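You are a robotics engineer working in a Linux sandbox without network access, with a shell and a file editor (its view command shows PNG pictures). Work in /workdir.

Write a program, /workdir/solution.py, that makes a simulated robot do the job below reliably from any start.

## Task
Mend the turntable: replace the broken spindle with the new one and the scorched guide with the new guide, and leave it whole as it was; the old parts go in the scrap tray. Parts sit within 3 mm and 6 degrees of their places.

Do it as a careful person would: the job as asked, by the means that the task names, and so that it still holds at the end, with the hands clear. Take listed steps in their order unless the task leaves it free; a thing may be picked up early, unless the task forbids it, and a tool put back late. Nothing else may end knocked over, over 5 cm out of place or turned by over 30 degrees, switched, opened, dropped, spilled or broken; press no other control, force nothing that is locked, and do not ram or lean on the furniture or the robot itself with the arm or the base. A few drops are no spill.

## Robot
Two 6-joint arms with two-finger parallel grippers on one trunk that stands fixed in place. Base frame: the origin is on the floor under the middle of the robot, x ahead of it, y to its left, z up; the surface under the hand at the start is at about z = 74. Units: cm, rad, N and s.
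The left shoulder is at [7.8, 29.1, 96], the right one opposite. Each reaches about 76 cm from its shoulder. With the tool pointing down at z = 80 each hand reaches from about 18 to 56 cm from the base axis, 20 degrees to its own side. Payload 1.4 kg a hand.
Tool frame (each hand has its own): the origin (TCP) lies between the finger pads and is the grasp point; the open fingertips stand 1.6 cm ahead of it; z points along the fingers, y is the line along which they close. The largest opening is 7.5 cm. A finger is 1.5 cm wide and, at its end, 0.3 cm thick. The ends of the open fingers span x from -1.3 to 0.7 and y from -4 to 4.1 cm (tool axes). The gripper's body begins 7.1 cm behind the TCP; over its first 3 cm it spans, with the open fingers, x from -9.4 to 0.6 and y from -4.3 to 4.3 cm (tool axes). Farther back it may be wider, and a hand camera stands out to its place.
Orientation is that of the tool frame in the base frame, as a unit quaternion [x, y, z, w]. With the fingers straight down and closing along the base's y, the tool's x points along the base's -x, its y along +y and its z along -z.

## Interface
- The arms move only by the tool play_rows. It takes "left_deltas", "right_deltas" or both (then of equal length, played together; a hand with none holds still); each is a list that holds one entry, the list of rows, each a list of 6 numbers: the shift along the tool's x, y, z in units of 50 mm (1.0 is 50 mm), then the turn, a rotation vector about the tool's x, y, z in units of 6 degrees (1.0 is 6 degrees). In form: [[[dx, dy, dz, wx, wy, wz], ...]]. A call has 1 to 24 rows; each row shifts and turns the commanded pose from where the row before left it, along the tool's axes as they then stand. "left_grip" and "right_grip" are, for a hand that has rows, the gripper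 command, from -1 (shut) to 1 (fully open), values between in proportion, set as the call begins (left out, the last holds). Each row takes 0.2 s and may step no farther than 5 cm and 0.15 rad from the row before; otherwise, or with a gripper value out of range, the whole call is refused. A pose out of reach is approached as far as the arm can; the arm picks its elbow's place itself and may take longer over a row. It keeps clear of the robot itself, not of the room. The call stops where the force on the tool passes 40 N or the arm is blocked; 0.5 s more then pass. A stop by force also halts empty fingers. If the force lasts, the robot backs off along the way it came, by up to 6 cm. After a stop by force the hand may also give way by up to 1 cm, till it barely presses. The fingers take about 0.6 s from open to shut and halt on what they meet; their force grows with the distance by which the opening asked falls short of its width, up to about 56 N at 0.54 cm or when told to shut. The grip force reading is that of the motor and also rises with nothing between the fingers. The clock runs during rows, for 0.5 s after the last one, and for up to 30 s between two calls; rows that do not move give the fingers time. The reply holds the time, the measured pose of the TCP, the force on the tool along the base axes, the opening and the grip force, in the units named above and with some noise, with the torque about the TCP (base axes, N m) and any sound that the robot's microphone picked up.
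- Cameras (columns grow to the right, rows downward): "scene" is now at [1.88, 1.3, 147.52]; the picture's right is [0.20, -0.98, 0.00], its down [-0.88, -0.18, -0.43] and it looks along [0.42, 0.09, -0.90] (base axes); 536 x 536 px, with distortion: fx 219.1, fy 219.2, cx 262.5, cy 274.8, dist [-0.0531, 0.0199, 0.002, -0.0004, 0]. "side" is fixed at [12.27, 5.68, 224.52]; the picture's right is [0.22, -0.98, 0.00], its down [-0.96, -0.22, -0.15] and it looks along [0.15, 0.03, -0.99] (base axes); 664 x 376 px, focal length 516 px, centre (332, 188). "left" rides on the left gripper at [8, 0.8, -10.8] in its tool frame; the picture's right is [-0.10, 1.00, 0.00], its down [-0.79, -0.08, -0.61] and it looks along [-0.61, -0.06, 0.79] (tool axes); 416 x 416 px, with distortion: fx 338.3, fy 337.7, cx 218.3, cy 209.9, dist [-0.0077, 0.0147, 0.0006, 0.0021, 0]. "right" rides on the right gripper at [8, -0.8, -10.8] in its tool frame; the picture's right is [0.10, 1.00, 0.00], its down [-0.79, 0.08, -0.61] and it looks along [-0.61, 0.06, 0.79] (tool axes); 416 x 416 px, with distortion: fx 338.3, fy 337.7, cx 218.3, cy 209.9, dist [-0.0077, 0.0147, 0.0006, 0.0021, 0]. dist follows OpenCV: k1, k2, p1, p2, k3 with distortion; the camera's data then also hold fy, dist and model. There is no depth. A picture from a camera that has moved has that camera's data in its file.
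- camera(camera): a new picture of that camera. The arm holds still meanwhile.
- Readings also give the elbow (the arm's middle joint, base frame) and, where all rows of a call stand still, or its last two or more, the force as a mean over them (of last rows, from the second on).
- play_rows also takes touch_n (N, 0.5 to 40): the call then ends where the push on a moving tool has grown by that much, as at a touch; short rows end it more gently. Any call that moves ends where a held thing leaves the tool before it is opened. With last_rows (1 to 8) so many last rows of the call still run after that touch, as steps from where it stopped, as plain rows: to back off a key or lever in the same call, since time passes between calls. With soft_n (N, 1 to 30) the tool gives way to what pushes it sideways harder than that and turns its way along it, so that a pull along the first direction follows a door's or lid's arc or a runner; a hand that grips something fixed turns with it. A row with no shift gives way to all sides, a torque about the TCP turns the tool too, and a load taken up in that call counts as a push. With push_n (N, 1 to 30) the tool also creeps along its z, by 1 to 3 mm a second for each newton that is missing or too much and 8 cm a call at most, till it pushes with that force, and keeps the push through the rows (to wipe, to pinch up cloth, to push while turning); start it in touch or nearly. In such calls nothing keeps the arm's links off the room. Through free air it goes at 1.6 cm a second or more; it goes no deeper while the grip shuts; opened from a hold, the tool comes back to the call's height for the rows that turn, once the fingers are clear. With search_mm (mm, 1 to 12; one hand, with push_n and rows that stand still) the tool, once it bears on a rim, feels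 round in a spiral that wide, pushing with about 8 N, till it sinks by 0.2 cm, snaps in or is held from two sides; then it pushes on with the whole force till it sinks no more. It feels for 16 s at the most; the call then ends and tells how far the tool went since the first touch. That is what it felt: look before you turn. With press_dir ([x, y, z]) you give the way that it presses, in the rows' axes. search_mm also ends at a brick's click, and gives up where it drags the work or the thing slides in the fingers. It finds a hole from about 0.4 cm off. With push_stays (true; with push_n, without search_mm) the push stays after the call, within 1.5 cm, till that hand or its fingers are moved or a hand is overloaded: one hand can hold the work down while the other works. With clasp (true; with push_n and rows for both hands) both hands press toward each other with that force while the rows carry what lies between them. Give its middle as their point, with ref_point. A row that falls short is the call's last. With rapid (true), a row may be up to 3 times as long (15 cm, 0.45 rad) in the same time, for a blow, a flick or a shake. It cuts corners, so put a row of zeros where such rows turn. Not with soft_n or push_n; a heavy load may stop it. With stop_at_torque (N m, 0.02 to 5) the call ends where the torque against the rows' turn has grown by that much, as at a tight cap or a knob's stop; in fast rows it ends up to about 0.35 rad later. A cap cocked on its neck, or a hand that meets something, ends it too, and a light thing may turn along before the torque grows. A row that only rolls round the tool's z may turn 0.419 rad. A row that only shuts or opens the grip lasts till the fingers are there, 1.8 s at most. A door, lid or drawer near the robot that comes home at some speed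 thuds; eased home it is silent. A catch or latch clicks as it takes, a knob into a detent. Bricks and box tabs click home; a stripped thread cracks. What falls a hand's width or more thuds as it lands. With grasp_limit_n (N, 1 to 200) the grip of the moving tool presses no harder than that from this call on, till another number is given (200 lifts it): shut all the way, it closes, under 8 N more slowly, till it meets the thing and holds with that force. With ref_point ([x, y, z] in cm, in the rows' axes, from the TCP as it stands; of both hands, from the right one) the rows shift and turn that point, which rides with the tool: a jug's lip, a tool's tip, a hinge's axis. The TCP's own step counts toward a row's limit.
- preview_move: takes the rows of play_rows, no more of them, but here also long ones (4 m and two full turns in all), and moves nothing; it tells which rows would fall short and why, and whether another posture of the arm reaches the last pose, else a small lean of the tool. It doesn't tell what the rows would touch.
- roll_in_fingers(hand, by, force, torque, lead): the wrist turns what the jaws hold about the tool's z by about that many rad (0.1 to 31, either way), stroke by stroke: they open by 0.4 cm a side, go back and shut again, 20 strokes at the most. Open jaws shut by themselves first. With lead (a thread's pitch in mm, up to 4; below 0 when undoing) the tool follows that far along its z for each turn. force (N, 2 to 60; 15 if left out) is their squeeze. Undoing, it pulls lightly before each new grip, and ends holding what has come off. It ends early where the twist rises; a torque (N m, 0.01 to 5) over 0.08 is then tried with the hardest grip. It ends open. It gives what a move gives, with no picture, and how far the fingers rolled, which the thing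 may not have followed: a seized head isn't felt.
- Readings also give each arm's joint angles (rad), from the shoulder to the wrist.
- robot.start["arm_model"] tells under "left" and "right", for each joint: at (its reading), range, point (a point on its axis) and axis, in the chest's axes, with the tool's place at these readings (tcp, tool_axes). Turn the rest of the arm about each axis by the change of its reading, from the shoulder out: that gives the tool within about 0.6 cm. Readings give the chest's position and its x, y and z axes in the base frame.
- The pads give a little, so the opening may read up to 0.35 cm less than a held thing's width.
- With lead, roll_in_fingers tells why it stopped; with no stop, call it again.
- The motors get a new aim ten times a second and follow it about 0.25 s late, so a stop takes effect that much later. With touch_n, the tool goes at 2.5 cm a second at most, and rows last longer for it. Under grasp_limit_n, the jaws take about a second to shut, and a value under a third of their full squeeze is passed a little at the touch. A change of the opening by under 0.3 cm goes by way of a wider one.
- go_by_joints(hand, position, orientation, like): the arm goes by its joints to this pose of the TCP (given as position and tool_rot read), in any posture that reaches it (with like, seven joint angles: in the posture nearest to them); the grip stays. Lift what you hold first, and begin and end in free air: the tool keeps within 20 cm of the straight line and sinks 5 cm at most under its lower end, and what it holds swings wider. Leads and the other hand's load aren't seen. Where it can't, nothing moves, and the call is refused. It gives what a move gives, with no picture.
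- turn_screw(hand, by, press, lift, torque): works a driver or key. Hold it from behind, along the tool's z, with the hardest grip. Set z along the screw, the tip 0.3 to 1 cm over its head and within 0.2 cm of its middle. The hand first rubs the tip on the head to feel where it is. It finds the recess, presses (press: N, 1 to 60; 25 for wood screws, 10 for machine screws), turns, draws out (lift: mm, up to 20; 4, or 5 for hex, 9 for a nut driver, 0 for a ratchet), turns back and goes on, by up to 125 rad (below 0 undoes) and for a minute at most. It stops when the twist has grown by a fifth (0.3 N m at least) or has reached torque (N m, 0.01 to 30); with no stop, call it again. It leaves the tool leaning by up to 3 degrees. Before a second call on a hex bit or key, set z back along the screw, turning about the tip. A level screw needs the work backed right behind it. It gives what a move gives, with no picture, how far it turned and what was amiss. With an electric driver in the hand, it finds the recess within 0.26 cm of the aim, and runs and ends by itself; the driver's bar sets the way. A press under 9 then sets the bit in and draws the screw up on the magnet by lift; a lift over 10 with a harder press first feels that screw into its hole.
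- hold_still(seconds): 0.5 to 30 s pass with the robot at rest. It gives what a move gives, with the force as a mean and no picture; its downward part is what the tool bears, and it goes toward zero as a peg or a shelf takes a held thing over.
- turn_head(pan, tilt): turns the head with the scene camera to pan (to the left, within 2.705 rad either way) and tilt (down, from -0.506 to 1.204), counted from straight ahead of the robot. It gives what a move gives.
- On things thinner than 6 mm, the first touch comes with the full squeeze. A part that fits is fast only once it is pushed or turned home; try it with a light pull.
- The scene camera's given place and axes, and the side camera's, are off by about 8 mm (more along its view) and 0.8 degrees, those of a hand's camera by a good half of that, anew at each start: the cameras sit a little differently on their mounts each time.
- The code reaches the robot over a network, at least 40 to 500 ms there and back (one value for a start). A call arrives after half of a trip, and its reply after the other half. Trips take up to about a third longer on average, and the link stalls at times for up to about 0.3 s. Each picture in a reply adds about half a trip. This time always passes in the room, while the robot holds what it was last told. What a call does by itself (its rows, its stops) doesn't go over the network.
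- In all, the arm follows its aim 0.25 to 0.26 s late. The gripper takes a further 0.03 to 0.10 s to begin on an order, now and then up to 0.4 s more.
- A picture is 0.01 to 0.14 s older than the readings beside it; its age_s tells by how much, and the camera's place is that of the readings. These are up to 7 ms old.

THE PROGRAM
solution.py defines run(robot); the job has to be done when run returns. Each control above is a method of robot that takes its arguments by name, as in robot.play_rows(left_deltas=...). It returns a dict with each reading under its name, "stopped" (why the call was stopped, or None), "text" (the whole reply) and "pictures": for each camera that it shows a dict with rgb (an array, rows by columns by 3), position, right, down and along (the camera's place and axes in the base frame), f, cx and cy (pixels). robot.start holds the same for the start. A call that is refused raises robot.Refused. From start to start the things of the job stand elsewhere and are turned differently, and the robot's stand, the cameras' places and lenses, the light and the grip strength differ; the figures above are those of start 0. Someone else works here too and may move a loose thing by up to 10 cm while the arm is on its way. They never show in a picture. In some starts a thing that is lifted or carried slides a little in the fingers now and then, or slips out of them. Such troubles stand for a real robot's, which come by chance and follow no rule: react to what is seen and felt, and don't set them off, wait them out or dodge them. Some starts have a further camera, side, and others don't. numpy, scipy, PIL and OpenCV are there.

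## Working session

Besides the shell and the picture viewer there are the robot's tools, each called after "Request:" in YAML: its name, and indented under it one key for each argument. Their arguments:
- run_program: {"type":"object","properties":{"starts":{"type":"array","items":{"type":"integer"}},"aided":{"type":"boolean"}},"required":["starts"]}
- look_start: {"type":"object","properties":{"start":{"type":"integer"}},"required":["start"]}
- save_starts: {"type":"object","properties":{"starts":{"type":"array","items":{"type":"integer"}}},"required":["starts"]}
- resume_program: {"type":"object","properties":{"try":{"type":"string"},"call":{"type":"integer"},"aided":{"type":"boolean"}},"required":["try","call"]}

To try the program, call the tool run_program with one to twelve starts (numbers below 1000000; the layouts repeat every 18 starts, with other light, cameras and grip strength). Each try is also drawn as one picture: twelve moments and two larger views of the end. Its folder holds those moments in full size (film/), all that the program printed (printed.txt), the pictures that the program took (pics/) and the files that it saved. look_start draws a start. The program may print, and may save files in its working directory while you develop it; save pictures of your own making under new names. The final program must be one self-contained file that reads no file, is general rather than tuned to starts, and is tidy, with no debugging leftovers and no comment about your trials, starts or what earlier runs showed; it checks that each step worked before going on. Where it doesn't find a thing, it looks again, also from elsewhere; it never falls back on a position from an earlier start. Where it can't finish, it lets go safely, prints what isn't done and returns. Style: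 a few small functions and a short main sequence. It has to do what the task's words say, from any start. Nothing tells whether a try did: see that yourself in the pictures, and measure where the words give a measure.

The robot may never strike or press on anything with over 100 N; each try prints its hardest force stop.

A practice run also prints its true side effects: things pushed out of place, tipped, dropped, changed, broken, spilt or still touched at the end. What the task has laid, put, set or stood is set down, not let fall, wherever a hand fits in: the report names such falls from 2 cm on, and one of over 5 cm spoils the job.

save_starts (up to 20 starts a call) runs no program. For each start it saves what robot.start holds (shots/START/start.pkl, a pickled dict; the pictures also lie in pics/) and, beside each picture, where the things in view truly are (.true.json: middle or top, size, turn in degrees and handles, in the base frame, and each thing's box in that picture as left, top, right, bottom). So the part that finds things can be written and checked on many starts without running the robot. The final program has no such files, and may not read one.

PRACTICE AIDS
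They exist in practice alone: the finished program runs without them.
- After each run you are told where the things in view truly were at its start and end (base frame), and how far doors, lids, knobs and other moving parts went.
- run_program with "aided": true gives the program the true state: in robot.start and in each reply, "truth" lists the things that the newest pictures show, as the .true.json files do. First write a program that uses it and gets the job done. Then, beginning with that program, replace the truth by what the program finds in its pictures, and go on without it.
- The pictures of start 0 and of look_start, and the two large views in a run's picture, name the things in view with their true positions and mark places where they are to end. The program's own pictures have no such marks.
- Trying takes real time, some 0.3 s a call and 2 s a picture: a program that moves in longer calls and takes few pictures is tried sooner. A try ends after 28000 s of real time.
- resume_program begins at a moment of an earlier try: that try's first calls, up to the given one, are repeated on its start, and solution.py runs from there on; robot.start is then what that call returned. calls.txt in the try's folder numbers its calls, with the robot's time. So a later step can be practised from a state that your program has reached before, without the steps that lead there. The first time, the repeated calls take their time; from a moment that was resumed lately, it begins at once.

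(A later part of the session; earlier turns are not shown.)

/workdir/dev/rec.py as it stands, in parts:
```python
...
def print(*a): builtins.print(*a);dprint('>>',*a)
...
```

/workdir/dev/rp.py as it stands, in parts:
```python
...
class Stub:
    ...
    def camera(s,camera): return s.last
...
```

Request:
run_program:
  starts: [2012,2013,2014,2015,2016,2017,2018,2019,2020,2021,2022,2023]

```text
start 2012: the program ran to its end; ended at 856 s after 467 calls; force stops 0; side effects: none; picture: runs/075_start2012/film.png
truly, at the start (base frame, cm): new guide middle [41.1, 33.1, 74.7], turned -84.0 degrees; glass platter middle [43.0, 3.0, 81.1], turned -90.0 degrees; new spindle middle [29.4, -15.5, 75.4], turned 115.0 degrees; scrap top [49.5, -29.0, 74.4], turned -90.0 degrees; drilled block middle [31.5, -22.0, 74.8], turned -90.0 degrees; first new guide wheel middle [41.9, 25.2, 74.7], turned to -0.0 degrees (shut 0.0, open 360.0); scrap tray middle [49.5, -29.0, 75.5], turned -90.0 degrees; second new guide wheel middle [47.6, 37.8, 74.7], turned to -0.0 degrees (shut 0.0, open 360.0)
truly, at the end (base frame, cm): new guide middle [42.9, 3.0, 79.2], turned -39.0 degrees; glass platter middle [42.9, 2.9, 81.1], turned -90.0 degrees; new spindle middle [43.0, 2.8, 79.0], turned -90.0 degrees; broken spindle middle [50.2, -29.4, 75.8], turned -92.0 degrees; scorched guide middle [49.9, -29.0, 75.1], turned -45.0 degrees; scrap top [49.5, -29.0, 74.4], turned -90.0 degrees; third scorched guide wheel middle [42.2, -31.0, 75.1], turned to -68.8 degrees (shut 0.0, open 360.0); drilled block middle [31.5, -22.0, 74.8], turned -90.0 degrees; scrap tray middle [49.5, -29.0, 75.5], turned -90.0 degrees; first scorched guide wheel middle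 [55.6, -34.6, 75.1], turned to -3.5 degrees (shut 0.0, open 360.0); second scorched guide wheel middle [52.0, -21.2, 75.1], turned to 49.2 degrees (shut 0.0, open 360.0)
truly, parts that move: first new guide wheel turns from 0 (shut) to 360 (open) degrees: -0 at the start, -2.4 to 1.2 on the way, 1.2 at the end; second new guide wheel turns from 0 (shut) to 360 (open) degrees: -0 at the start, -0 to 2.3 on the way, 2.1 at the end; third new guide wheel turns from 0 (shut) to 360 (open) degrees: -0 at the start, -26.5 to -0 on the way, -25.7 at the end; third scorched guide wheel turns from 0 (shut) to 360 (open) degrees: -68.2 at the start, -68.8 to -68.2 on the way, -68.8 at the end; first scorched guide wheel turns from 0 (shut) to 360 (open) degrees: -4 at the start, -4 to -3.5 on the way, -3.5 at the end; second scorched guide wheel turns from 0 (shut) to 360 (open) degrees: 48 at the start, 48 to 49.2 on the way, 49.2 at the end
The turntable is mended.

start 2013: the program ran to its end; ended at 713 s after 349 calls; force stops 0; side effects: none; picture: runs/075_start2013/film.png
truly, at the start (base frame, cm): new guide middle [50.5, 33.9, 74.7], turned -65.0 degrees; glass platter middle [48.0, 3.0, 81.1], turned -90.0 degrees; new spindle middle [36.1, -31.6, 75.4], turned 5.0 degrees; scrap top [54.5, -29.0, 74.4], turned -90.0 degrees; drilled block middle [36.5, -22.0, 74.8], turned -90.0 degrees; third new guide wheel middle [42.6, 34.6, 74.7], turned to -0.0 degrees (shut 0.0, open 360.0); scrap tray middle [54.5, -29.0, 75.5], turned -90.0 degrees; second new guide wheel middle [55.2, 40.4, 74.7], turned to -0.0 degrees (shut 0.0, open 360.0)
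truly, at the end (base frame, cm): new guide middle [47.9, 3.1, 79.2], turned -39.0 degrees; glass platter middle [47.9, 3.1, 81.1], turned -89.0 degrees; new spindle middle [48.0, 2.8, 79.0], turned -90.0 degrees; broken spindle middle [55.4, -28.6, 75.8], turned -89.0 degrees; scorched guide middle [55.1, -28.8, 75.1], turned -45.0 degrees; scrap top [54.5, -29.0, 74.4], turned -90.0 degrees; third scorched guide wheel middle [47.4, -30.9, 75.1], turned to -10.7 degrees (shut 0.0, open 360.0); drilled block middle [36.5, -22.0, 74.8], turned -90.0 degrees; scrap tray middle [54.5, -29.0, 75.5], turned -90.0 degrees; first scorched guide wheel middle [60.7, -34.5, 75.1], turned to -10.1 degrees (shut 0.0, open 360.0); second scorched guide wheel middle [57.2, -21.1, 75.1], turned to 5.1 degrees (shut 0.0, open 360.0)
truly, parts that move: third new guide wheel turns from 0 (shut) to 360 (open) degrees: -0 at the start, -0 to 0.4 on the way, 0.3 at the end; second new guide wheel turns from 0 (shut) to 360 (open) degrees: -0 at the start, -1.1 to -0 on the way, -1.1 at the end; first new guide wheel turns from 0 (shut) to 360 (open) degrees: -0 at the start, -0 to 1.6 on the way, 1.6 at the end; third scorched guide wheel turns from 0 (shut) to 360 (open) degrees: -8 at the start, -10.7 to -8 on the way, -10.7 at the end; first scorched guide wheel turns from 0 (shut) to 360 (open) degrees: -7.9 at the start, -10.1 to -7.9 on the way, -10.1 at the end; second scorched guide wheel turns from 0 (shut) to 360 (open) degrees: 5.4 at the start, 4.7 to 9.1 on the way, 5.1 at the end
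glass platter: it is not between the fingers; trying again
The turntable is mended.

start 2014: the program ran to its end; ended at 606 s after 291 calls; force stops 0; side effects: none; picture: runs/075_start2014/film.png
truly, at the start (base frame, cm): new guide middle [31.8, 44.0, 74.7], turned -80.0 degrees; glass platter middle [38.0, 13.0, 81.1], turned -90.0 degrees; new spindle middle [25.3, -18.6, 75.4], turned 167.0 degrees; scrap top [44.5, -19.0, 74.4], turned -90.0 degrees; drilled block middle [28.1, -14.9, 74.8], turned -100.0 degrees; first new guide wheel middle [33.3, 36.1, 74.7], turned to 0.0 degrees (shut 0.0, open 360.0); scrap tray middle [44.5, -19.0, 75.5], turned -90.0 degrees; leaflet middle [68.6, 10.3, 87.3], turned -93.0 degrees
truly, at the end (base frame, cm): new guide middle [38.1, 13.0, 79.2], turned -40.0 degrees; glass platter middle [38.1, 13.0, 81.1], turned -90.0 degrees; new spindle middle [38.0, 12.8, 79.0], turned -90.0 degrees; broken spindle middle [45.0, -19.1, 75.8], turned -89.0 degrees; scorched guide middle [44.9, -19.1, 75.1], turned -45.0 degrees; scrap top [44.5, -19.0, 74.4], turned -90.0 degrees; third scorched guide wheel middle [37.1, -21.2, 75.1], turned to -5.7 degrees (shut 0.0, open 360.0); first scorched guide wheel middle [50.5, -24.8, 75.1], turned to 18.7 degrees (shut 0.0, open 360.0); scrap tray middle [44.5, -19.0, 75.5], turned -90.0 degrees; drilled block middle [28.1, -14.9, 74.8], turned -100.0 degrees; second scorched guide wheel middle [46.9, -11.4, 75.1], turned to 2.4 degrees (shut 0.0, open 360.0)
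truly, parts that move: first new guide wheel turns from 0 (shut) to 360 (open) degrees: 0 at the start, -0.2 to 0.8 on the way, -0 at the end; third new guide wheel turns from 0 (shut) to 360 (open) degrees: -0 at the start, -0 to 1.6 on the way, 1.6 at the end; second new guide wheel turns from 0 (shut) to 360 (open) degrees: -0 at the start, -0 to 3.7 on the way, 3.7 at the end; third scorched guide wheel turns from 0 (shut) to 360 (open) degrees: -4.8 at the start, -6.3 to -4.8 on the way, -5.7 at the end; second scorched guide wheel turns from 0 (shut) to 360 (open) degrees: 2.4 at the start, 2.4 to 2.4 on the way, 2.4 at the end; first scorched guide wheel turns from 0 (shut) to 360 (open) degrees: 6.9 at the start, 6.9 to 18.9 on the way, 18.7 at the end
The turntable is mended.

start 2015: the program ran to its end; ended at 570 s after 303 calls; force stops 0; side effects: none; picture: runs/075_start2015/film.png
truly, at the start (base frame, cm): new guide middle [36.5, 46.1, 74.7], turned -64.0 degrees; glass platter middle [43.0, 13.0, 81.1], turned -90.0 degrees; new spindle middle [29.5, -10.4, 75.4], turned -122.0 degrees; scorched guide middle [43.0, 13.0, 79.2], turned -40.0 degrees; scrap top [49.5, -19.0, 74.4], turned -90.0 degrees; drilled block middle [28.6, -14.9, 74.8], turned -85.0 degrees; first new guide wheel middle [39.9, 38.9, 74.7], turned to -0.0 degrees (shut 0.0, open 360.0); scrap tray middle [49.5, -19.0, 75.5], turned -90.0 degrees
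truly, at the end (base frame, cm): new guide middle [42.9, 13.0, 79.2], turned -41.0 degrees; glass platter middle [42.9, 13.0, 81.1], turned -90.0 degrees; new spindle middle [43.0, 12.8, 79.0], turned -90.0 degrees; broken spindle middle [50.4, -18.8, 75.8], turned -89.0 degrees; scorched guide middle [50.2, -18.7, 75.1], turned -45.0 degrees; scrap top [49.5, -19.0, 74.4], turned -90.0 degrees; third scorched guide wheel middle [42.5, -20.7, 75.1], turned to -13.0 degrees (shut 0.0, open 360.0); drilled block middle [28.6, -14.8, 74.8], turned -85.0 degrees; scrap tray middle [49.5, -19.0, 75.5], turned -90.0 degrees; first scorched guide wheel middle [55.9, -24.3, 75.1], turned to 11.9 degrees (shut 0.0, open 360.0); second scorched guide wheel middle [52.3, -10.9, 75.1], turned to 11.0 degrees (shut 0.0, open 360.0)
truly, parts that move: first new guide wheel turns from 0 (shut) to 360 (open) degrees: -0 at the start, -0 to 0.9 on the way, 0.9 at the end; third new guide wheel turns from 0 (shut) to 360 (open) degrees: -0 at the start, -2.1 to -0 on the way, -2.1 at the end; second new guide wheel turns from 0 (shut) to 360 (open) degrees: -0 at the start, -0.5 to -0 on the way, -0.5 at the end; first scorched guide wheel turns from 0 (shut) to 360 (open) degrees: 12 at the start, 11.9 to 12 on the way, 11.9 at the end; third scorched guide wheel turns from 0 (shut) to 360 (open) degrees: -11.6 at the start, -13 to -11.6 on the way, -13 at the end; second scorched guide wheel turns from 0 (shut) to 360 (open) degrees: 8.7 at the start, 8.7 to 11.4 on the way, 11 at the end
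The turntable is mended.

start 2016: the program ran to its end; ended at 824 s after 455 calls; force stops 0; side effects: none; picture: runs/075_start2016/film.png
truly, at the start (base frame, cm): new guide middle [32.1, 41.1, 74.7], turned -68.0 degrees; glass platter middle [38.0, 8.0, 81.1], turned -90.0 degrees; new spindle middle [25.0, -9.6, 75.4], turned 23.0 degrees; scrap top [44.5, -24.0, 74.4], turned -90.0 degrees; drilled block middle [26.5, -17.0, 74.8], turned -90.0 degrees; first new guide wheel middle [35.2, 33.7, 74.7], turned to 0.0 degrees (shut 0.0, open 360.0); scrap tray middle [44.5, -24.0, 75.5], turned -90.0 degrees; third new guide wheel middle [24.2, 42.1, 74.7], turned to -0.0 degrees (shut 0.0, open 360.0); leaflet middle [70.8, 14.5, 87.3], turned -103.0 degrees
truly, at the end (base frame, cm): new guide middle [38.0, 8.0, 79.2], turned -40.0 degrees; glass platter middle [38.1, 8.0, 81.1], turned -90.0 degrees; new spindle middle [38.0, 7.8, 79.0], turned -89.0 degrees; broken spindle middle [45.2, -24.2, 75.8], turned -92.0 degrees; scorched guide middle [44.9, -23.8, 75.1], turned -45.0 degrees; scrap top [44.5, -24.0, 74.4], turned -90.0 degrees; third scorched guide wheel middle [37.1, -25.9, 75.1], turned to -6.6 degrees (shut 0.0, open 360.0); first scorched guide wheel middle [50.5, -29.4, 75.1], turned to 9.7 degrees (shut 0.0, open 360.0); scrap tray middle [44.5, -24.0, 75.5], turned -90.0 degrees; drilled block middle [26.5, -17.0, 74.8], turned -90.0 degrees; second scorched guide wheel middle [46.9, -16.1, 75.1], turned to -2.2 degrees (shut 0.0, open 360.0); third new guide wheel middle [30.5, 5.3, 79.2], turned to 9.5 degrees (shut 0.0, open 360.0)
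truly, parts that move: first new guide wheel turns from 0 (shut) to 360 (open) degrees: 0 at the start, 0 to 1.7 on the way, 1.7 at the end; third new guide wheel turns from 0 (shut) to 360 (open) degrees: -0 at the start, -0.4 to 12.4 on the way, 9.5 at the end; second new guide wheel turns from 0 (shut) to 360 (open) degrees: -0 at the start, -3.6 to 1 on the way, -3.4 at the end; third scorched guide wheel turns from 0 (shut) to 360 (open) degrees: -4 at the start, -6.6 to -4 on the way, -6.6 at the end; first scorched guide wheel turns from 0 (shut) to 360 (open) degrees: 9.7 at the start, 9.7 to 9.7 on the way, 9.7 at the end; second scorched guide wheel turns from 0 (shut) to 360 (open) degrees: -5.5 at the start, -5.5 to -1.2 on the way, -2.2 at the end
The turntable is mended.

start 2017: the program ran to its end; ended at 610 s after 279 calls; force stops 0; side effects: none; picture: runs/075_start2017/film.png
truly, at the start (base frame, cm): new guide middle [35.4, 44.7, 74.7], turned -94.0 degrees; glass platter middle [38.0, 13.0, 81.1], turned -90.0 degrees; new spindle middle [25.9, -21.1, 75.4], turned -16.0 degrees; scrap top [44.5, -19.0, 74.4], turned -90.0 degrees; drilled block middle [26.5, -12.0, 74.8], turned -90.0 degrees; scrap tray middle [44.5, -19.0, 75.5], turned -90.0 degrees; first new guide wheel middle [34.8, 36.7, 74.7], turned to -0.0 degrees (shut 0.0, open 360.0)
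truly, at the end (base frame, cm): new guide middle [38.0, 13.0, 79.2], turned -40.0 degrees; glass platter middle [37.9, 13.0, 81.1], turned -91.0 degrees; new spindle middle [38.0, 12.8, 79.0], turned -90.0 degrees; broken spindle middle [44.9, -19.0, 75.8], turned -89.0 degrees; scorched guide middle [44.6, -19.0, 75.1], turned -45.0 degrees; scrap top [44.5, -19.0, 74.4], turned -90.0 degrees; third scorched guide wheel middle [36.9, -21.1, 75.1], turned to -9.4 degrees (shut 0.0, open 360.0); first scorched guide wheel middle [50.3, -24.6, 75.1], turned to 5.2 degrees (shut 0.0, open 360.0); scrap tray middle [44.5, -19.0, 75.5], turned -90.0 degrees; drilled block middle [26.5, -12.0, 74.8], turned -90.0 degrees
truly, parts that move: first new guide wheel turns from 0 (shut) to 360 (open) degrees: -0 at the start, -0 to 3.2 on the way, 3.2 at the end; second new guide wheel turns from 0 (shut) to 360 (open) degrees: -0 at the start, -2 to -0 on the way, -1.8 at the end; third new guide wheel turns from 0 (shut) to 360 (open) degrees: -0 at the start, -0 to 0.8 on the way, 0.8 at the end; third scorched guide wheel turns from 0 (shut) to 360 (open) degrees: -7.1 at the start, -9.5 to -7.1 on the way, -9.4 at the end; second scorched guide wheel turns from 0 (shut) to 360 (open) degrees: 0.7 at the start, 0.6 to 0.7 on the way, 0.6 at the end; first scorched guide wheel turns from 0 (shut) to 360 (open) degrees: 3 at the start, 3 to 5.3 on the way, 5.2 at the end
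The turntable is mended.

start 2018: the program ran to its end; ended at 681 s after 346 calls; force stops 0; side effects: none; picture: runs/075_start2018/film.png
truly, at the start (base frame, cm): new guide middle [41.9, 36.5, 74.7], turned -67.0 degrees; glass platter middle [48.0, 3.0, 81.1], turned -90.0 degrees; new spindle middle [34.4, -19.8, 75.4], turned -156.0 degrees; scrap top [54.5, -29.0, 74.4], turned -90.0 degrees; drilled block middle [38.1, -22.5, 74.8], turned -89.0 degrees; first new guide wheel middle [45.0, 29.1, 74.7], turned to 0.0 degrees (shut 0.0, open 360.0); scrap tray middle [54.5, -29.0, 75.5], turned -90.0 degrees
truly, at the end (base frame, cm): new guide middle [48.1, 2.9, 79.2], turned -40.0 degrees; glass platter middle [48.0, 3.0, 81.1], turned -89.0 degrees; new spindle middle [48.0, 2.8, 79.0], turned -90.0 degrees; broken spindle middle [55.2, -29.2, 75.8], turned -90.0 degrees; scorched guide middle [54.9, -28.8, 75.1], turned -45.0 degrees; scrap top [54.5, -29.0, 74.4], turned -90.0 degrees; third scorched guide wheel middle [47.1, -30.8, 75.1], turned to 7.8 degrees (shut 0.0, open 360.0); drilled block middle [38.1, -22.5, 74.8], turned -89.0 degrees; scrap tray middle [54.5, -29.0, 75.5], turned -90.0 degrees; first scorched guide wheel middle [60.5, -34.5, 75.1], turned to 1.3 degrees (shut 0.0, open 360.0); second scorched guide wheel middle [57.0, -21.1, 75.1], turned to -24.4 degrees (shut 0.0, open 360.0)
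truly, parts that move: first new guide wheel turns from 0 (shut) to 360 (open) degrees: 0 at the start, 0 to 0.7 on the way, 0.7 at the end; third new guide wheel turns from 0 (shut) to 360 (open) degrees: -0 at the start, -0 to 0.5 on the way, 0.5 at the end; second new guide wheel turns from 0 (shut) to 360 (open) degrees: -0 at the start, -2.3 to 0.3 on the way, 0.3 at the end; third scorched guide wheel turns from 0 (shut) to 360 (open) degrees: 11.1 at the start, 7.7 to 11.1 on the way, 7.8 at the end; first scorched guide wheel turns from 0 (shut) to 360 (open) degrees: 0.7 at the start, 0.7 to 5.2 on the way, 1.3 at the end; second scorched guide wheel turns from 0 (shut) to 360 (open) degrees: -17.5 at the start, -24.4 to -17.5 on the way, -24.4 at the end
The turntable is mended.

start 2019: the program ran to its end; ended at 738 s after 379 calls; force stops 0; side effects: none; picture: runs/075_start2019/film.png
truly, at the start (base frame, cm): new guide middle [42.5, 36.9, 74.7], turned -68.0 degrees; glass platter middle [43.0, 3.0, 81.1], turned -90.0 degrees; new spindle middle [28.1, -14.2, 75.4], turned -11.0 degrees; scrap top [49.5, -29.0, 74.4], turned -90.0 degrees; drilled block middle [31.5, -22.0, 74.8], turned -90.0 degrees; first new guide wheel middle [45.5, 29.4, 74.7], turned to -0.0 degrees (shut 0.0, open 360.0); third new guide wheel middle [34.6, 38.0, 74.7], turned to -0.0 degrees (shut 0.0, open 360.0); scrap tray middle [49.5, -29.0, 75.5], turned -90.0 degrees
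truly, at the end (base frame, cm): new guide middle [43.1, 2.9, 79.2], turned -39.0 degrees; glass platter middle [43.1, 3.1, 81.1], turned -89.0 degrees; new spindle middle [43.0, 2.8, 79.0], turned -90.0 degrees; broken spindle middle [50.0, -29.3, 75.8], turned -93.0 degrees; scorched guide middle [49.7, -28.7, 75.1], turned -45.0 degrees; scrap top [49.5, -29.0, 74.4], turned -90.0 degrees; third scorched guide wheel middle [42.0, -30.9, 75.1], turned to 19.2 degrees (shut 0.0, open 360.0); drilled block middle [31.5, -22.0, 74.8], turned -90.0 degrees; scrap tray middle [49.5, -29.0, 75.5], turned -90.0 degrees; first scorched guide wheel middle [55.4, -34.4, 75.1], turned to -4.3 degrees (shut 0.0, open 360.0); second scorched guide wheel middle [51.7, -21.0, 75.1], turned to -17.1 degrees (shut 0.0, open 360.0)
truly, parts that move: first new guide wheel turns from 0 (shut) to 360 (open) degrees: -0 at the start, -3.9 to -0 on the way, -3.5 at the end; third new guide wheel turns from 0 (shut) to 360 (open) degrees: -0 at the start, -0 to 3.4 on the way, 2.9 at the end; second new guide wheel turns from 0 (shut) to 360 (open) degrees: -0 at the start, -40.8 to -0 on the way, -40.6 at the end; third scorched guide wheel turns from 0 (shut) to 360 (open) degrees: 14.3 at the start, 14.3 to 19.2 on the way, 19.2 at the end; first scorched guide wheel turns from 0 (shut) to 360 (open) degrees: -4.3 at the start, -4.3 to -4.3 on the way, -4.3 at the end; second scorched guide wheel turns from 0 (shut) to 360 (open) degrees: -21.8 at the start, -21.8 to -16.3 on the way, -17.1 at the end
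new guide: the hand is blocked; trying again
The turntable is mended.

start 2020: the program ran to its end; ended at 857 s after 446 calls; force stops 0; side effects: none; picture: runs/075_start2020/film.png
truly, at the start (base frame, cm): new guide middle [52.1, 22.5, 74.7], turned -71.0 degrees; glass platter middle [48.0, -7.0, 81.1], turned -90.0 degrees; new spindle middle [31.6, -26.2, 75.4], turned -121.0 degrees; scrap top [54.5, -39.0, 74.4], turned -90.0 degrees; drilled block middle [36.5, -32.0, 74.8], turned -90.0 degrees; third new guide wheel middle [44.2, 24.1, 74.7], turned to -0.0 degrees (shut 0.0, open 360.0); first new guide wheel middle [54.6, 14.9, 74.7], turned to -0.0 degrees (shut 0.0, open 360.0); scrap tray middle [54.5, -39.0, 75.5], turned -90.0 degrees
truly, at the end (base frame, cm): new guide middle [47.9, -7.0, 79.2], turned -40.0 degrees; glass platter middle [48.0, -6.8, 81.1], turned -89.0 degrees; new spindle middle [48.0, -7.2, 79.0], turned -90.0 degrees; broken spindle middle [55.1, -38.8, 75.8], turned -89.0 degrees; scorched guide middle [55.0, -38.6, 75.1], turned -46.0 degrees; scrap top [54.5, -39.0, 74.4], turned -90.0 degrees; drilled block middle [36.5, -32.0, 74.8], turned -90.0 degrees; third scorched guide wheel middle [47.2, -40.6, 75.1], turned to 1.9 degrees (shut 0.0, open 360.0); scrap tray middle [54.5, -39.0, 75.5], turned -90.0 degrees; second scorched guide wheel middle [57.1, -30.9, 75.1], turned to 2.5 degrees (shut 0.0, open 360.0); first scorched guide wheel middle [60.6, -44.4, 75.1], turned to 9.3 degrees (shut 0.0, open 360.0)
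truly, parts that move: third new guide wheel turns from 0 (shut) to 360 (open) degrees: -0 at the start, -0 to 0.6 on the way, 0.6 at the end; first new guide wheel turns from 0 (shut) to 360 (open) degrees: -0 at the start, -0 to 1.5 on the way, 1.5 at the end; second new guide wheel turns from 0 (shut) to 360 (open) degrees: -0 at the start, -3.8 to -0 on the way, -3.8 at the end; third scorched guide wheel turns from 0 (shut) to 360 (open) degrees: 2.8 at the start, 1.9 to 2.8 on the way, 1.9 at the end; second scorched guide wheel turns from 0 (shut) to 360 (open) degrees: 2.3 at the start, 2.1 to 2.5 on the way, 2.5 at the end; first scorched guide wheel turns from 0 (shut) to 360 (open) degrees: 9.4 at the start, 9.3 to 9.4 on the way, 9.3 at the end
glass platter: there is no way to it; trying again
glass platter: there is no way to it; trying again
glass platter: there is no way to it; trying again
The turntable is mended.

start 2021: the program ran to its end; ended at 723 s after 359 calls; force stops 0; side effects: none; picture: runs/075_start2021/film.png
truly, at the start (base frame, cm): new guide middle [36.1, 29.0, 74.7], turned -84.0 degrees; glass platter middle [33.0, -2.0, 81.1], turned -90.0 degrees; new spindle middle [21.3, -32.5, 75.4], turned 146.0 degrees; scrap top [39.5, -34.0, 74.4], turned -90.0 degrees; drilled block middle [21.5, -27.0, 74.8], turned -90.0 degrees; first new guide wheel middle [36.9, 21.1, 74.7], turned to 0.0 degrees (shut 0.0, open 360.0); scrap tray middle [39.5, -34.0, 75.5], turned -90.0 degrees; leaflet middle [66.4, 1.4, 87.3], turned -84.0 degrees
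truly, at the end (base frame, cm): new guide middle [32.8, -2.1, 79.2], turned -41.0 degrees; glass platter middle [33.0, -1.9, 81.1], turned -90.0 degrees; new spindle middle [33.0, -2.2, 79.0], turned -88.0 degrees; broken spindle middle [40.5, -34.3, 75.8], turned -94.0 degrees; scorched guide middle [40.2, -33.7, 75.1], turned -45.0 degrees; scrap top [39.5, -34.0, 74.4], turned -90.0 degrees; third scorched guide wheel middle [32.5, -35.8, 75.1], turned to -3.9 degrees (shut 0.0, open 360.0); scrap tray middle [39.5, -34.0, 75.5], turned -90.0 degrees; first scorched guide wheel middle [45.9, -39.3, 75.1], turned to 2.2 degrees (shut 0.0, open 360.0); drilled block middle [21.5, -27.0, 74.8], turned -90.0 degrees; second scorched guide wheel middle [42.2, -26.0, 75.1], turned to 15.5 degrees (shut 0.0, open 360.0)
truly, parts that move: first new guide wheel turns from 0 (shut) to 360 (open) degrees: 0 at the start, 0 to 5.2 on the way, 5.1 at the end; third new guide wheel turns from 0 (shut) to 360 (open) degrees: -0 at the start, -0 to 1.9 on the way, 1.9 at the end; second new guide wheel turns from 0 (shut) to 360 (open) degrees: -0 at the start, -2.6 to -0 on the way, -1.2 at the end; third scorched guide wheel turns from 0 (shut) to 360 (open) degrees: -3.6 at the start, -3.9 to -3.6 on the way, -3.9 at the end; first scorched guide wheel turns from 0 (shut) to 360 (open) degrees: 0.7 at the start, 0.7 to 2.2 on the way, 2.2 at the end; second scorched guide wheel turns from 0 (shut) to 360 (open) degrees: -3.3 at the start, -3.4 to 15.5 on the way, 15.5 at the end
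The turntable is mended.

start 2022: the program ran to its end; ended at 604 s after 310 calls; force stops 0; side effects: none; picture: runs/075_start2022/film.png
truly, at the start (base frame, cm): new guide middle [44.3, 31.7, 74.7], turned -80.0 degrees; glass platter middle [43.0, -2.0, 81.1], turned -90.0 degrees; new spindle middle [24.8, -23.4, 75.4], turned 97.0 degrees; scrap top [49.5, -34.0, 74.4], turned -90.0 degrees; drilled block middle [31.5, -27.0, 74.8], turned -90.0 degrees; first new guide wheel middle [45.7, 23.8, 74.7], turned to 0.0 degrees (shut 0.0, open 360.0); scrap tray middle [49.5, -34.0, 75.5], turned -90.0 degrees
truly, at the end (base frame, cm): new guide middle [43.0, -2.0, 79.2], turned -40.0 degrees; glass platter middle [43.1, -2.0, 81.1], turned -90.0 degrees; new spindle middle [43.0, -2.2, 79.0], turned -90.0 degrees; broken spindle middle [50.2, -34.3, 75.8], turned -92.0 degrees; scorched guide middle [50.0, -33.8, 75.1], turned -44.0 degrees; scrap top [49.5, -34.0, 74.4], turned -90.0 degrees; third scorched guide wheel middle [42.3, -36.0, 75.1], turned to 0.3 degrees (shut 0.0, open 360.0); drilled block middle [31.5, -27.0, 74.8], turned -90.0 degrees; scrap tray middle [49.5, -34.0, 75.5], turned -90.0 degrees; first scorched guide wheel middle [55.7, -39.4, 75.1], turned to 3.2 degrees (shut 0.0, open 360.0); second scorched guide wheel middle [51.9, -26.1, 75.1], turned to -8.1 degrees (shut 0.0, open 360.0)
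truly, parts that move: first new guide wheel turns from 0 (shut) to 360 (open) degrees: 0 at the start, -0.5 to 0.4 on the way, 0.4 at the end; third new guide wheel turns from 0 (shut) to 360 (open) degrees: -0 at the start, -0 to 1.7 on the way, 1.7 at the end; second new guide wheel turns from 0 (shut) to 360 (open) degrees: -0 at the start, -1.3 to -0 on the way, -0.2 at the end; third scorched guide wheel turns from 0 (shut) to 360 (open) degrees: -1.4 at the start, -1.4 to 0.3 on the way, 0.3 at the end; first scorched guide wheel turns from 0 (shut) to 360 (open) degrees: 3.4 at the start, 3.2 to 3.4 on the way, 3.2 at the end; second scorched guide wheel turns from 0 (shut) to 360 (open) degrees: -8.5 at the start, -8.7 to -8.1 on the way, -8.1 at the end
The turntable is mended.

start 2023: the program ran to its end; ended at 524 s after 284 calls; force stops 0; side effects: none; picture: runs/075_start2023/film.png
truly, at the start (base frame, cm): new guide middle [43.3, 41.2, 74.7], turned -71.0 degrees; glass platter middle [43.0, 13.0, 81.1], turned -90.0 degrees; new spindle middle [33.7, -23.4, 75.4], turned 0.0 degrees; scrap top [49.5, -19.0, 74.4], turned -90.0 degrees; drilled block middle [31.5, -12.0, 74.8], turned -90.0 degrees; first new guide wheel middle [45.9, 33.7, 74.7], turned to -0.0 degrees (shut 0.0, open 360.0); scrap tray middle [49.5, -19.0, 75.5], turned -90.0 degrees
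truly, at the end (base frame, cm): new guide middle [43.0, 13.0, 79.2], turned -41.0 degrees; glass platter middle [43.0, 13.0, 81.1], turned -92.0 degrees; new spindle middle [43.0, 12.8, 79.0], turned -90.0 degrees; broken spindle middle [50.3, -19.0, 75.8], turned -89.0 degrees; scorched guide middle [50.2, -19.1, 75.1], turned -45.0 degrees; scrap top [49.5, -19.0, 74.4], turned -90.0 degrees; third scorched guide wheel middle [42.4, -21.1, 75.1], turned to -0.4 degrees (shut 0.0, open 360.0); scrap tray middle [49.5, -19.0, 75.5], turned -90.0 degrees; first scorched guide wheel middle [55.8, -24.8, 75.1], turned to 19.5 degrees (shut 0.0, open 360.0); drilled block middle [31.5, -12.0, 74.8], turned -90.0 degrees; second scorched guide wheel middle [52.3, -11.4, 75.1], turned to -1.4 degrees (shut 0.0, open 360.0)
truly, parts that move: first new guide wheel turns from 0 (shut) to 360 (open) degrees: -0 at the start, -0 to 2.8 on the way, 2.8 at the end; third new guide wheel turns from 0 (shut) to 360 (open) degrees: -0 at the start, -0.4 to -0 on the way, -0.4 at the end; second new guide wheel turns from 0 (shut) to 360 (open) degrees: -0 at the start, -1.3 to -0 on the way, -0.9 at the end; third scorched guide wheel turns from 0 (shut) to 360 (open) degrees: -0.4 at the start, -0.7 to -0.4 on the way, -0.4 at the end; first scorched guide wheel turns from 0 (shut) to 360 (open) degrees: 12.3 at the start, 12.3 to 19.5 on the way, 19.5 at the end; second scorched guide wheel turns from 0 (shut) to 360 (open) degrees: -2.1 at the start, -2.1 to 0.3 on the way, -1.4 at the end
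The turntable is mended.
```

```bash
cd /workdir && cp solution.py dev/final_075.py; cat dev/mo.py; for s in 2013 2019 2020; do echo == $s; ls runs/075_start$s; ls runs/075_start$s/pics | grep png | sed 's/.png//;s/_left/l/;s/_right/r/' | tr '\n' ' '; echo; done
```

```text
"""montage of a run's own pictures: RUN first last [scale cols]"""
import sys,glob,cv2,numpy as np,os
d='/workdir/runs/'+sys.argv[1];a,b=int(sys.argv[2]),int(sys.argv[3]);s=float(sys.argv[4]) if len(sys.argv)>4 else .6;c=int(sys.argv[5]) if len(sys.argv)>5 else 5
ims=[]
for f in sorted(glob.glob(d+'/pics/*.png')):
    n=os.path.basename(f)
    if a<=int(n[:3])<=b:
        im=cv2.resize(cv2.imread(f),(int(416*s),)*2,interpolation=cv2.INTER_AREA);cv2.putText(im,n[:-4],(3,14),0,.5,(0,255,255),1);ims.append(im)
while len(ims)%c: ims.append(0*ims[0])
cv2.imwrite('/workdir/v/a.png',np.vstack([np.hstack(ims[i:i+c]) for i in range(0,len(ims),c)]))
== 2013
calls.txt
film
film.png
pics
printed.txt
solution.py
000l 000r 000_scene 000_side 002l 004r 010l 016r 020r 024r 028r 032r 034r 041l 045l 049l 053l 060r 064l 068l 118l 122r 125r 128r 133r 137r 145r 150r 158r 161r 164r 169r 174r 180r 184r 196r 198r 212r 214r 217r 221r 227r 232r 237r 244r 247r 251l 254l 257l 261r 265l 270l 276l 280r 287l 295r 301r 306l 309r 331l 334l 337l 340r 353r 364r 367r 381r 384r 387l 391r 394r 396r 398r 
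== 2019
calls.txt
film
film.png
pics
printed.txt
solution.py
000l 000r 000_scene 000_side 002l 004r 009l 015r 018r 022r 026r 030r 032r 038l 041l 045l 049l 054r 057l 061l 094l 097r 101r 104r 109r 115r 123r 128r 136r 139r 143r 147r 152r 157r 162r 173r 175r 194r 199r 206r 226r 236r 241r 250r 252r 255r 260r 265r 270r 275r 282r 284r 289l 292l 295l 298r 302l 306l 315l 320l 325l 330l 335r 337l 341r 343l 345r 347l 355r 359l 362r 384r 393r 399r 410r 412r 415l 420r 423r 425r 427r 
== 2020
calls.txt
film
film.png
pics
printed.txt
solution.py
000l 000r 000_scene 000_side 002l 004r 009l 015r 018r 022r 026r 030r 032r 038l 042l 046l 050l 055r 059l 062l 101l 105r 108r 112r 116r 120r 126r 130r 138r 142r 145r 150r 153r 159r 163r 171r 173r 193r 197r 199r 218r 222r 224r 245r 250r 252r 262r 264r 267r 271r 275r 281r 285r 293r 295r 299l 302l 305l 309r 313l 317l 322l 327r 339l 347r 354r 358l 362r 375r 383r 391r 401r 403r 406l 408r 412r 414r 418l 420r 424r 426r 429l 432r 436r 438r 442l 444r 455r 461r 472r 480r 482r 485l 490r 493r 495r 497r 
```

View /workdir/runs/075_start2020/film.png

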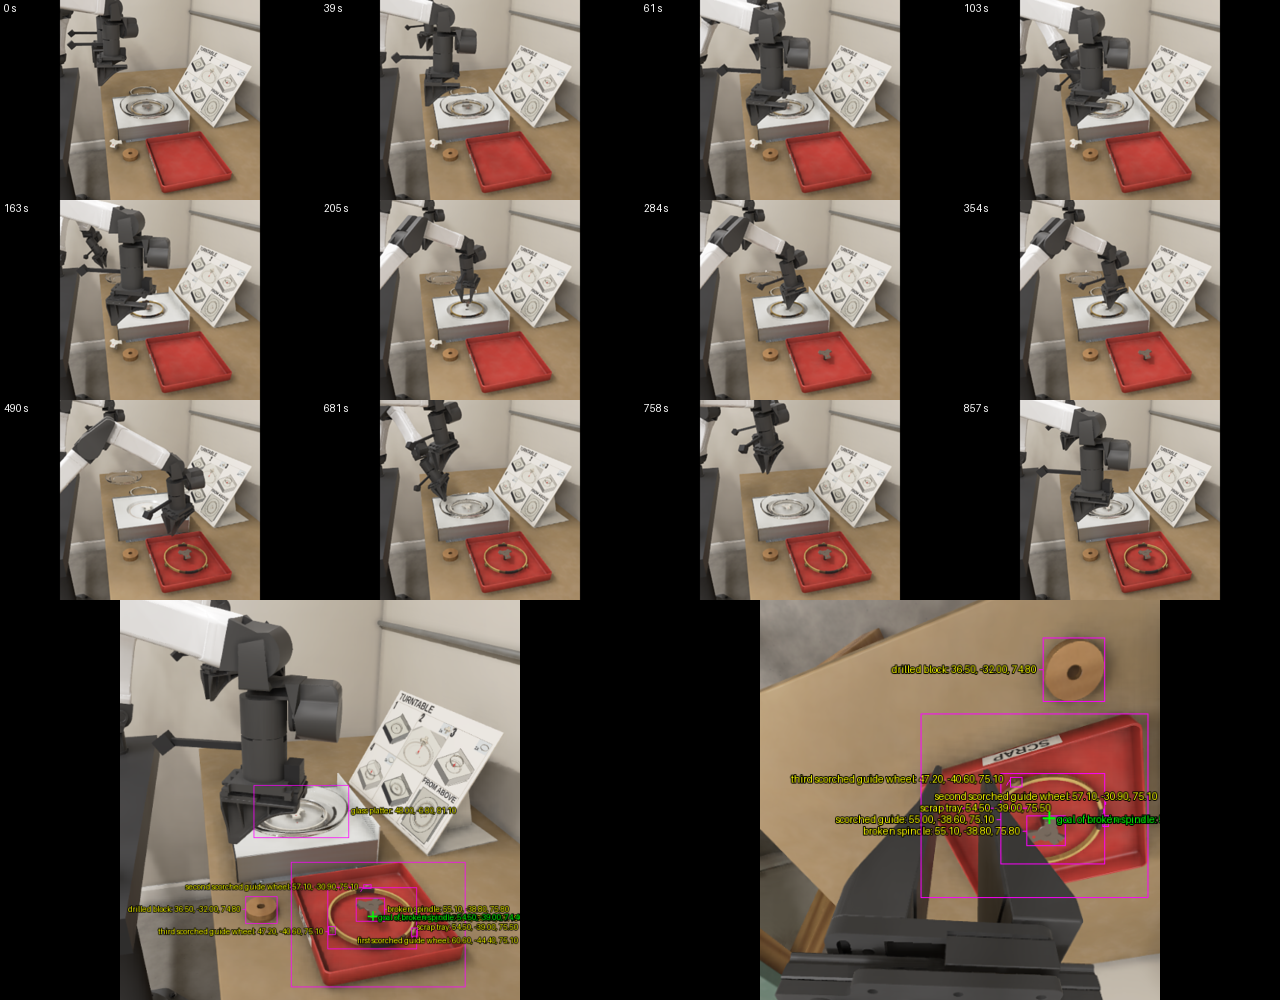

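```bash
cd /workdir/dev && python mo.py 075_start2013 280 367 .6 5 && cp ../v/a.png ../v/b.png && python mo.py 075_start2019 289 347 .6 5
```

```text
(no output)
```

View /workdir/v/b.png

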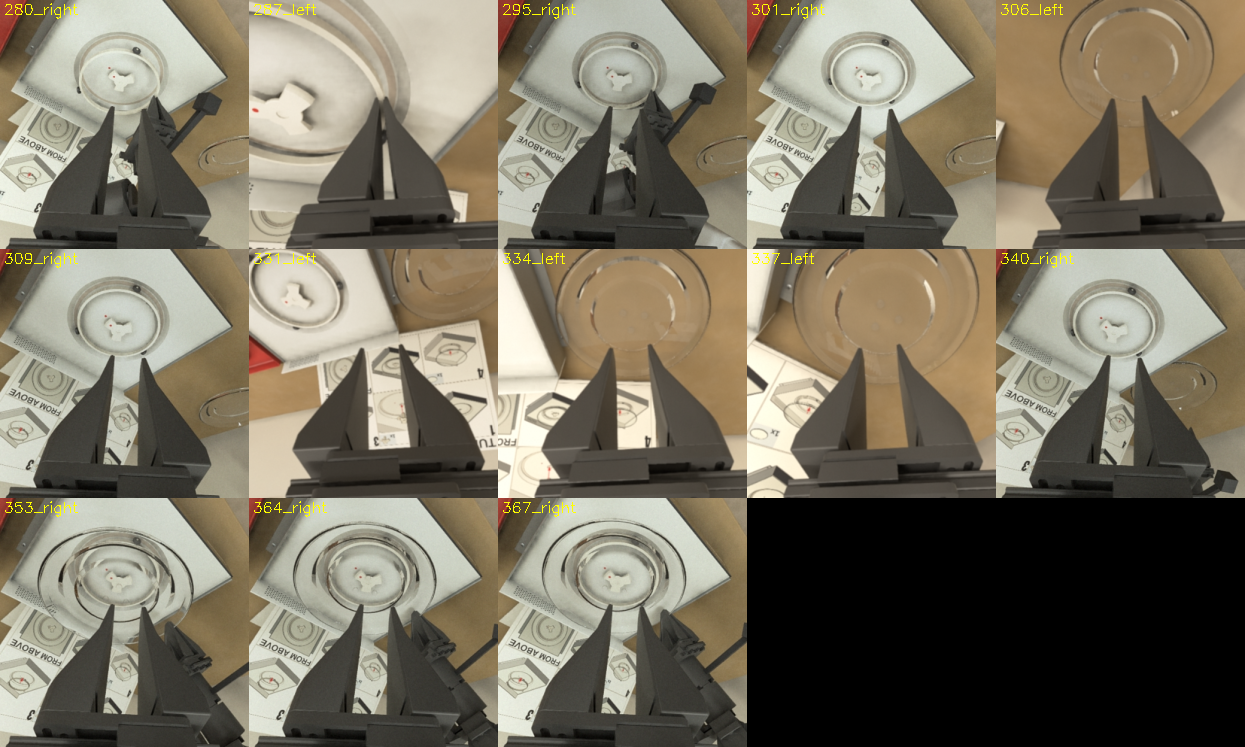

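View /workdir/v/a.png

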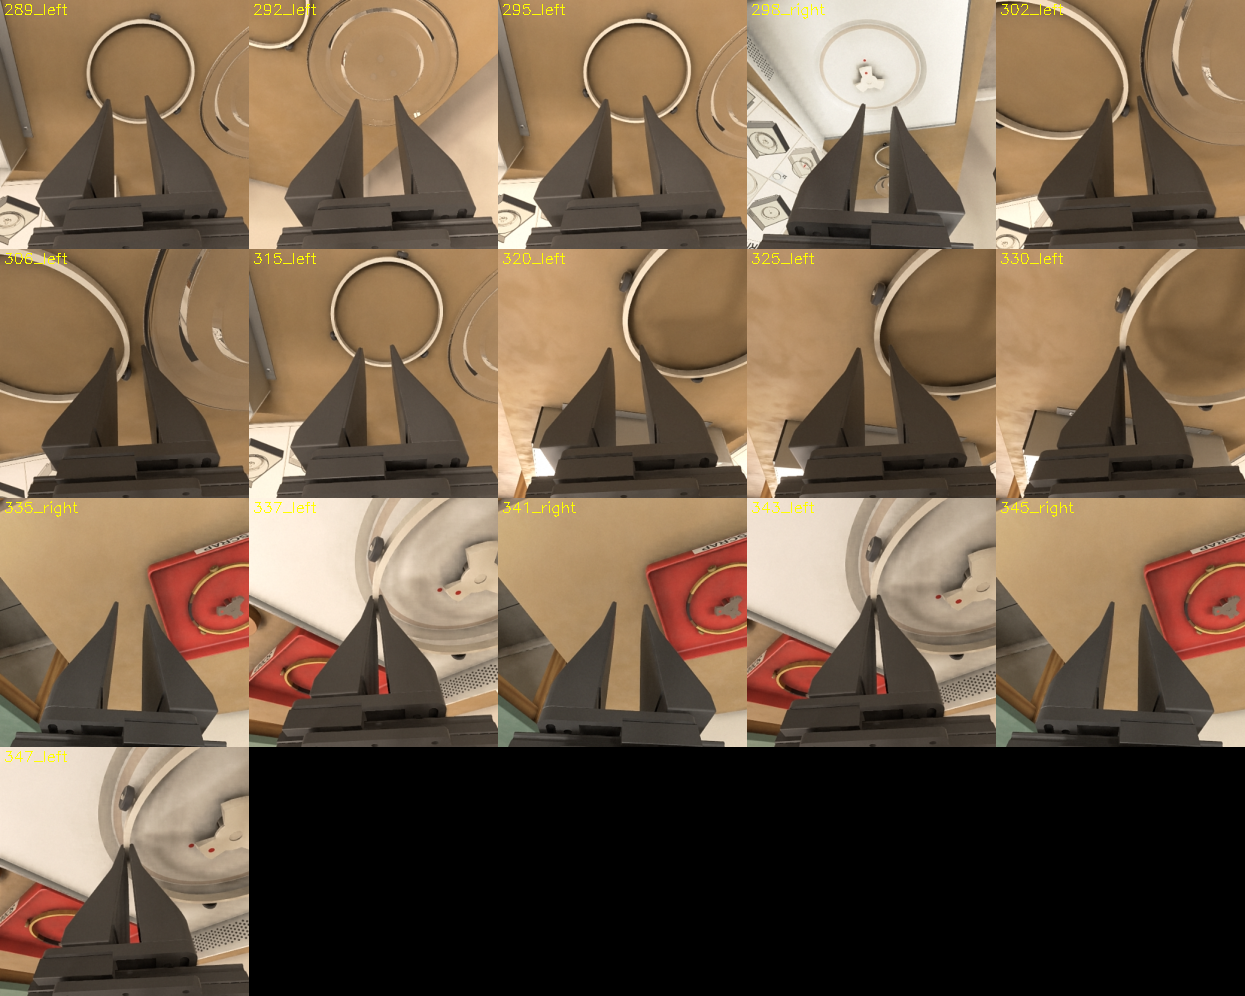

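```bash
cd /workdir && grep -n camera runs/075_start2013/calls.txt | sed -n 44,56p; sed -n 262,295p runs/075_start2013/calls.txt; cat runs/075_start2013/pics/309_right.json | head -c 400; echo; cat src/g_bench.py
```

```text
213:213 439.8 s camera
216:216 444.9 s camera
219:219 451.3 s camera
223:223 457.2 s camera
228:228 464.9 s camera
233:233 474.6 s camera
237:237 484.1 s camera
244:244 495.3 s camera
251:251 505.8 s camera
257:257 520.6 s camera
261:261 529.8 s camera
264:264 536.2 s camera
284:284 586.3 s camera
262 534.9 s play_rows
263 535.9 s play_rows
264 536.2 s camera
265 538.0 s play_rows
266 541.3 s play_rows
267 544.0 s play_rows
268 545.7 s play_rows
269 547.4 s play_rows
270 549.6 s play_rows
271 551.2 s play_rows
272 552.6 s play_rows
273 556.5 s play_rows
274 559.4 s play_rows
275 565.4 s play_rows
276 568.4 s play_rows
277 569.6 s play_rows
278 571.0 s play_rows
279 572.0 s go_by_joints
280 576.4 s play_rows
281 580.9 s play_rows
282 585.0 s play_rows
283 586.0 s play_rows
284 586.3 s camera
285 593.6 s play_rows
286 594.5 s play_rows
287 594.8 s camera
288 598.2 s play_rows
289 599.1 s play_rows
290 599.4 s camera
291 604.4 s play_rows
292 605.4 s play_rows
293 605.7 s camera
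294 607.4 s play_rows
295 610.9 s play_rows
{"position": [29.57, -11.21, 109.98], "right": [-0.6949, 0.7189, 0.0161], "down": [0.4369, 0.4042, 0.8036], "along": [0.5712, 0.5655, -0.595], "f": 338.3, "cx": 218.3, "cy": 209.9, "fy": 337.7, "dist": [-0.0077, 0.0147, 0.0006, 0.0021, 0], "model": "radial", "age_s": 0.03}
# ---------------------------------------------------------------- moving about the bench

SIGHT = np.array([-0.42, 0.0, 0.9075])


class GiveUp(Exception):
    """The job cannot go on."""


def sight_line(arm, pose, point):
    """Balls from the camera to a point; near that they may be in the way of other things."""
    return np.linspace([*apply(pose, arm.mount[:3, 3]), 0], [*point, -3], 30)


def faces(arm, point, distance):
    """Whether the hand's camera has a good view of the point from where it is."""
    seen = apply(inv(arm.pose), point) - arm.mount[:3, 3]
    return 0.65 * distance < norm(seen) < 1.7 * distance and seen @ SIGHT > 0.99 * norm(seen)


class Bench:
    """Both arms and all things; finds ways and viewpoints that keep clear of them."""

    def __init__(self, robot):
        self.belief = Belief()
        self.left, self.right = Arm(robot, self.belief, "left"), Arm(robot, self.belief, "right")
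        self.things, self.parts = [], []

    def add(self, kind, name):
        self.things.append(kind(self.belief, name))
        return self.things[-1]

    def other(self, arm):
        return self.left if arm is self.right else self.right

    @property
    def snapped(self):
        """A spindle snaps as it goes home on the shaft, and pops as it comes off."""
        return max(self.left.last_sound, self.right.last_sound)[1] != "pop"

    def hand(self, arm):
        """Balls that stand for the hand and what it holds, in the tool's frame."""
        held = [placed(thing.local, thing.balls) for thing in self.things if thing.holder is arm]
        return np.concatenate([hand_balls(arm.opening), *held])

    def arm_balls(self, arm, pose, hand=None):
        """The hand and the arm's links at a pose of the tool."""
        joints = (arm.shoulder.local @ joint_frames(joint_angles(arm.from_shoulder(pose))))[:, :3, 3]
        links = balls(np.linspace(joints[1:3], joints[2:4], 7)[1:].reshape(-1, 3), LINK_RADIUS)
        return np.r_[placed(pose, self.hand(arm) if hand is None else hand), links]

    def gap(self, arm, some_balls, but=()):
        """The least distance from the balls to anything but this arm and the things named."""
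        points, radii, other = some_balls[:, :3], some_balls[:, 3], self.other(arm)
        found = [points[:, 2] - TABLE_Z, np.where(radii < LINK_RADIUS, distances(ROBOT_SOLIDS, points), np.inf)]
        others = [] if other in but else [self.arm_balls(other, other.pose) + [0, 0, 0, 1.5]]
        for thing in self.things:
            if thing.known and not thing.holder and thing not in but:
                if thing.solids:
                    found.append(distances(thing.solids, apply(inv(thing.pose), points)))
                else:
                    others.append(placed(thing.pose, thing.balls))
        return min([(np.min(found, 0) - radii).min()] + [clearance(some_balls, group) for group in others])

    def allows(self, arm, pose, gap, room, hand=None, but=()):
        return arm.room(pose) > room and self.gap(arm, self.arm_balls(arm, pose, hand), but) > gap

    def route(self, arm, start, goal, hand=None, but=()):
        """Stations of a free way to the goal, as low as will do, or None."""
        gap = min(1.5, *(self.gap(arm, self.arm_balls(arm, pose, hand), but) - 0.15 for pose in (start, goal)))
        room = min(0.03, arm.room(start) - 0.01)
        lowest = min(start[2, 3], goal[2, 3])
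        heights = [lowest] + [height for height in (82, 84, 86, 88, 91, 95, 100) if height > lowest]
        for out, height, bow in product((0, 6, 12), heights, (None, 0, -5)):
            first, last = (arm.from_shoulder(self.lifted(arm, pose, height, out)) for pose in (start, goal))
            middle = [last] if bow is None else chord(first, last, bow)
            way = [arm.in_room(tool) for tool in (first, *middle)] + [goal]
            passed = arm.path([start, *way], 1.5)
            if all(self.allows(arm, pose, gap, room, hand, but) for pose in passed[3::6] + passed):
                return way
        return None

    @staticmethod
    def lifted(arm, pose, height, out):
        ahead = np.clip(36 - pose[0, 3], 0, out)
        pose = shift(ahead, 0, max(0, height - pose[2, 3])) @ pose
        swing = turn("z", heading(pose[:3, 3] - SHOULDERS[arm.side]))
        pivot = shift(pose[:3, 3]) @ swing
        leaning = [pivot @ turn("y", -rad(lean)) @ inv(pivot) @ pose for lean in (0, 10, 20, 30)]
        return next((tool for tool in leaning[:1 if arm.load[1] else 4] if arm.room(tool) > 0.08), pose)

    def travel(self, arm, goal, step=3.0):
        way = self.route(arm, arm.pose, goal)
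        return way is not None and arm.move(*way, step=step)

    def viewpoints(self, arm, point, distance, elevation=65, azimuth=0):
        """Tool poses from which the hand's camera sees the point, those nearest to the wish first."""
        ahead = heading(point - SHOULDERS[arm.side])
        wishes = product(range(-120, 121, 15), (-30, -20, -10, 0, 10), (0.7, 0.85, 1, 1.2, 1.45), (0, -25, 25))
        for aside, higher, farther, roll in sorted(wishes, key=lambda w: norm(np.subtract(w, (0, 0, 1, 0))
                                                                              / (45, 12, 0.25, 25))):
            view = (turn("z", ahead + rad(azimuth + aside)) @ turn("y", rad(elevation + higher - 65)) @ FINGERS_DOWN
                    @ from_twist(np.r_[0, 0, 0, SIGHT * rad(roll)]))
            pose = shift(point) @ view @ shift(-arm.mount[:3, 3] - SIGHT * distance * farther)
            if self.allows(arm, pose, 2.0, 0.12) and self.gap(arm, sight_line(arm, pose, point), self.parts) > 0:
                yield pose

    def face(self, arm, point, distance, elevation=65, azimuth=0):
        """Turns the hand's camera toward a point."""
        poses = self.viewpoints(arm, point, distance, elevation, azimuth)
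        return any(self.travel(arm, pose) for pose in islice(poses, 8))

    def park(self, arm):
        pose = shift(32, 42 * arm.outward, 97) @ turn("z", rad(25) * arm.outward) @ FINGERS_DOWN
        return near(arm.pose, pose, 3, 10) or self.travel(arm, pose)

    def look(self, arm):
        """A picture from the hand's camera, with both hands masked out."""
        picture = arm.look()
        if arm.opening > FULL_OPENING - 0.1:
            observe(picture, arm.fingers, lambda eye: finger_outline(arm.opening), picture.free)
        blank_hand(picture.free, picture, inv(arm.camera.local), arm.opening)
        other = self.other(arm)
        tool = inv(arm.camera.pose) @ other.pose
        for x, y, z, radius in placed(inv(arm.camera.pose), self.arm_balls(other, other.pose)):
            if z > 3 and radius > 1.4 and np.hypot(x, y) < 1.5 * z:
                centre = np.round(picture.pixels(np.array([x, y, z]))).astype(int)
                cv2.circle(picture.free, centre.tolist(), int(radius * picture.focal[0] / z), 0, -1)
        if tool[2, 3] > 12:
            blank_fingers(picture.free, picture, tool, other.opening, 5)
        return picture

    def unhidden(self, picture, thing, level):
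        """The part of the picture in which nothing known hides what lies at this level."""
        free = picture.free.copy()
        for other in self.things:
            if other.known and other is not thing and not (other.clear and thing in self.parts):
                hulls = [apply(other.pose, corners(solid)) for solid in other.solids]
                for hull in hulls or [ball[:3] + circle(ball[3], 0, 8) for ball in placed(other.pose, other.balls)]:
                    above = apply(inv(picture.camera.pose), np.maximum(hull, [-np.inf, -np.inf, level]))
                    if hull[:, 2].max() > level + 0.3 and above[:, 2].min() > 1:
                        blank(free, picture, above, 2)
        return free
```

```bash
cd /workdir && cat > solution.py <<'E'
def run(robot):
    s=robot.start
    print(s['stopped'],s.get('heard'),s['left_position'],s['left_grip_width'],s['left_gripper_force'])
    for c in ('scene','left'):
        o=robot.camera(camera=c)
        print([(t['centre'],t['tilt'],t['foot_top_z']) for t in o['truth'] if t['name']=='glass platter'])
E
```

```text
(no output)
```

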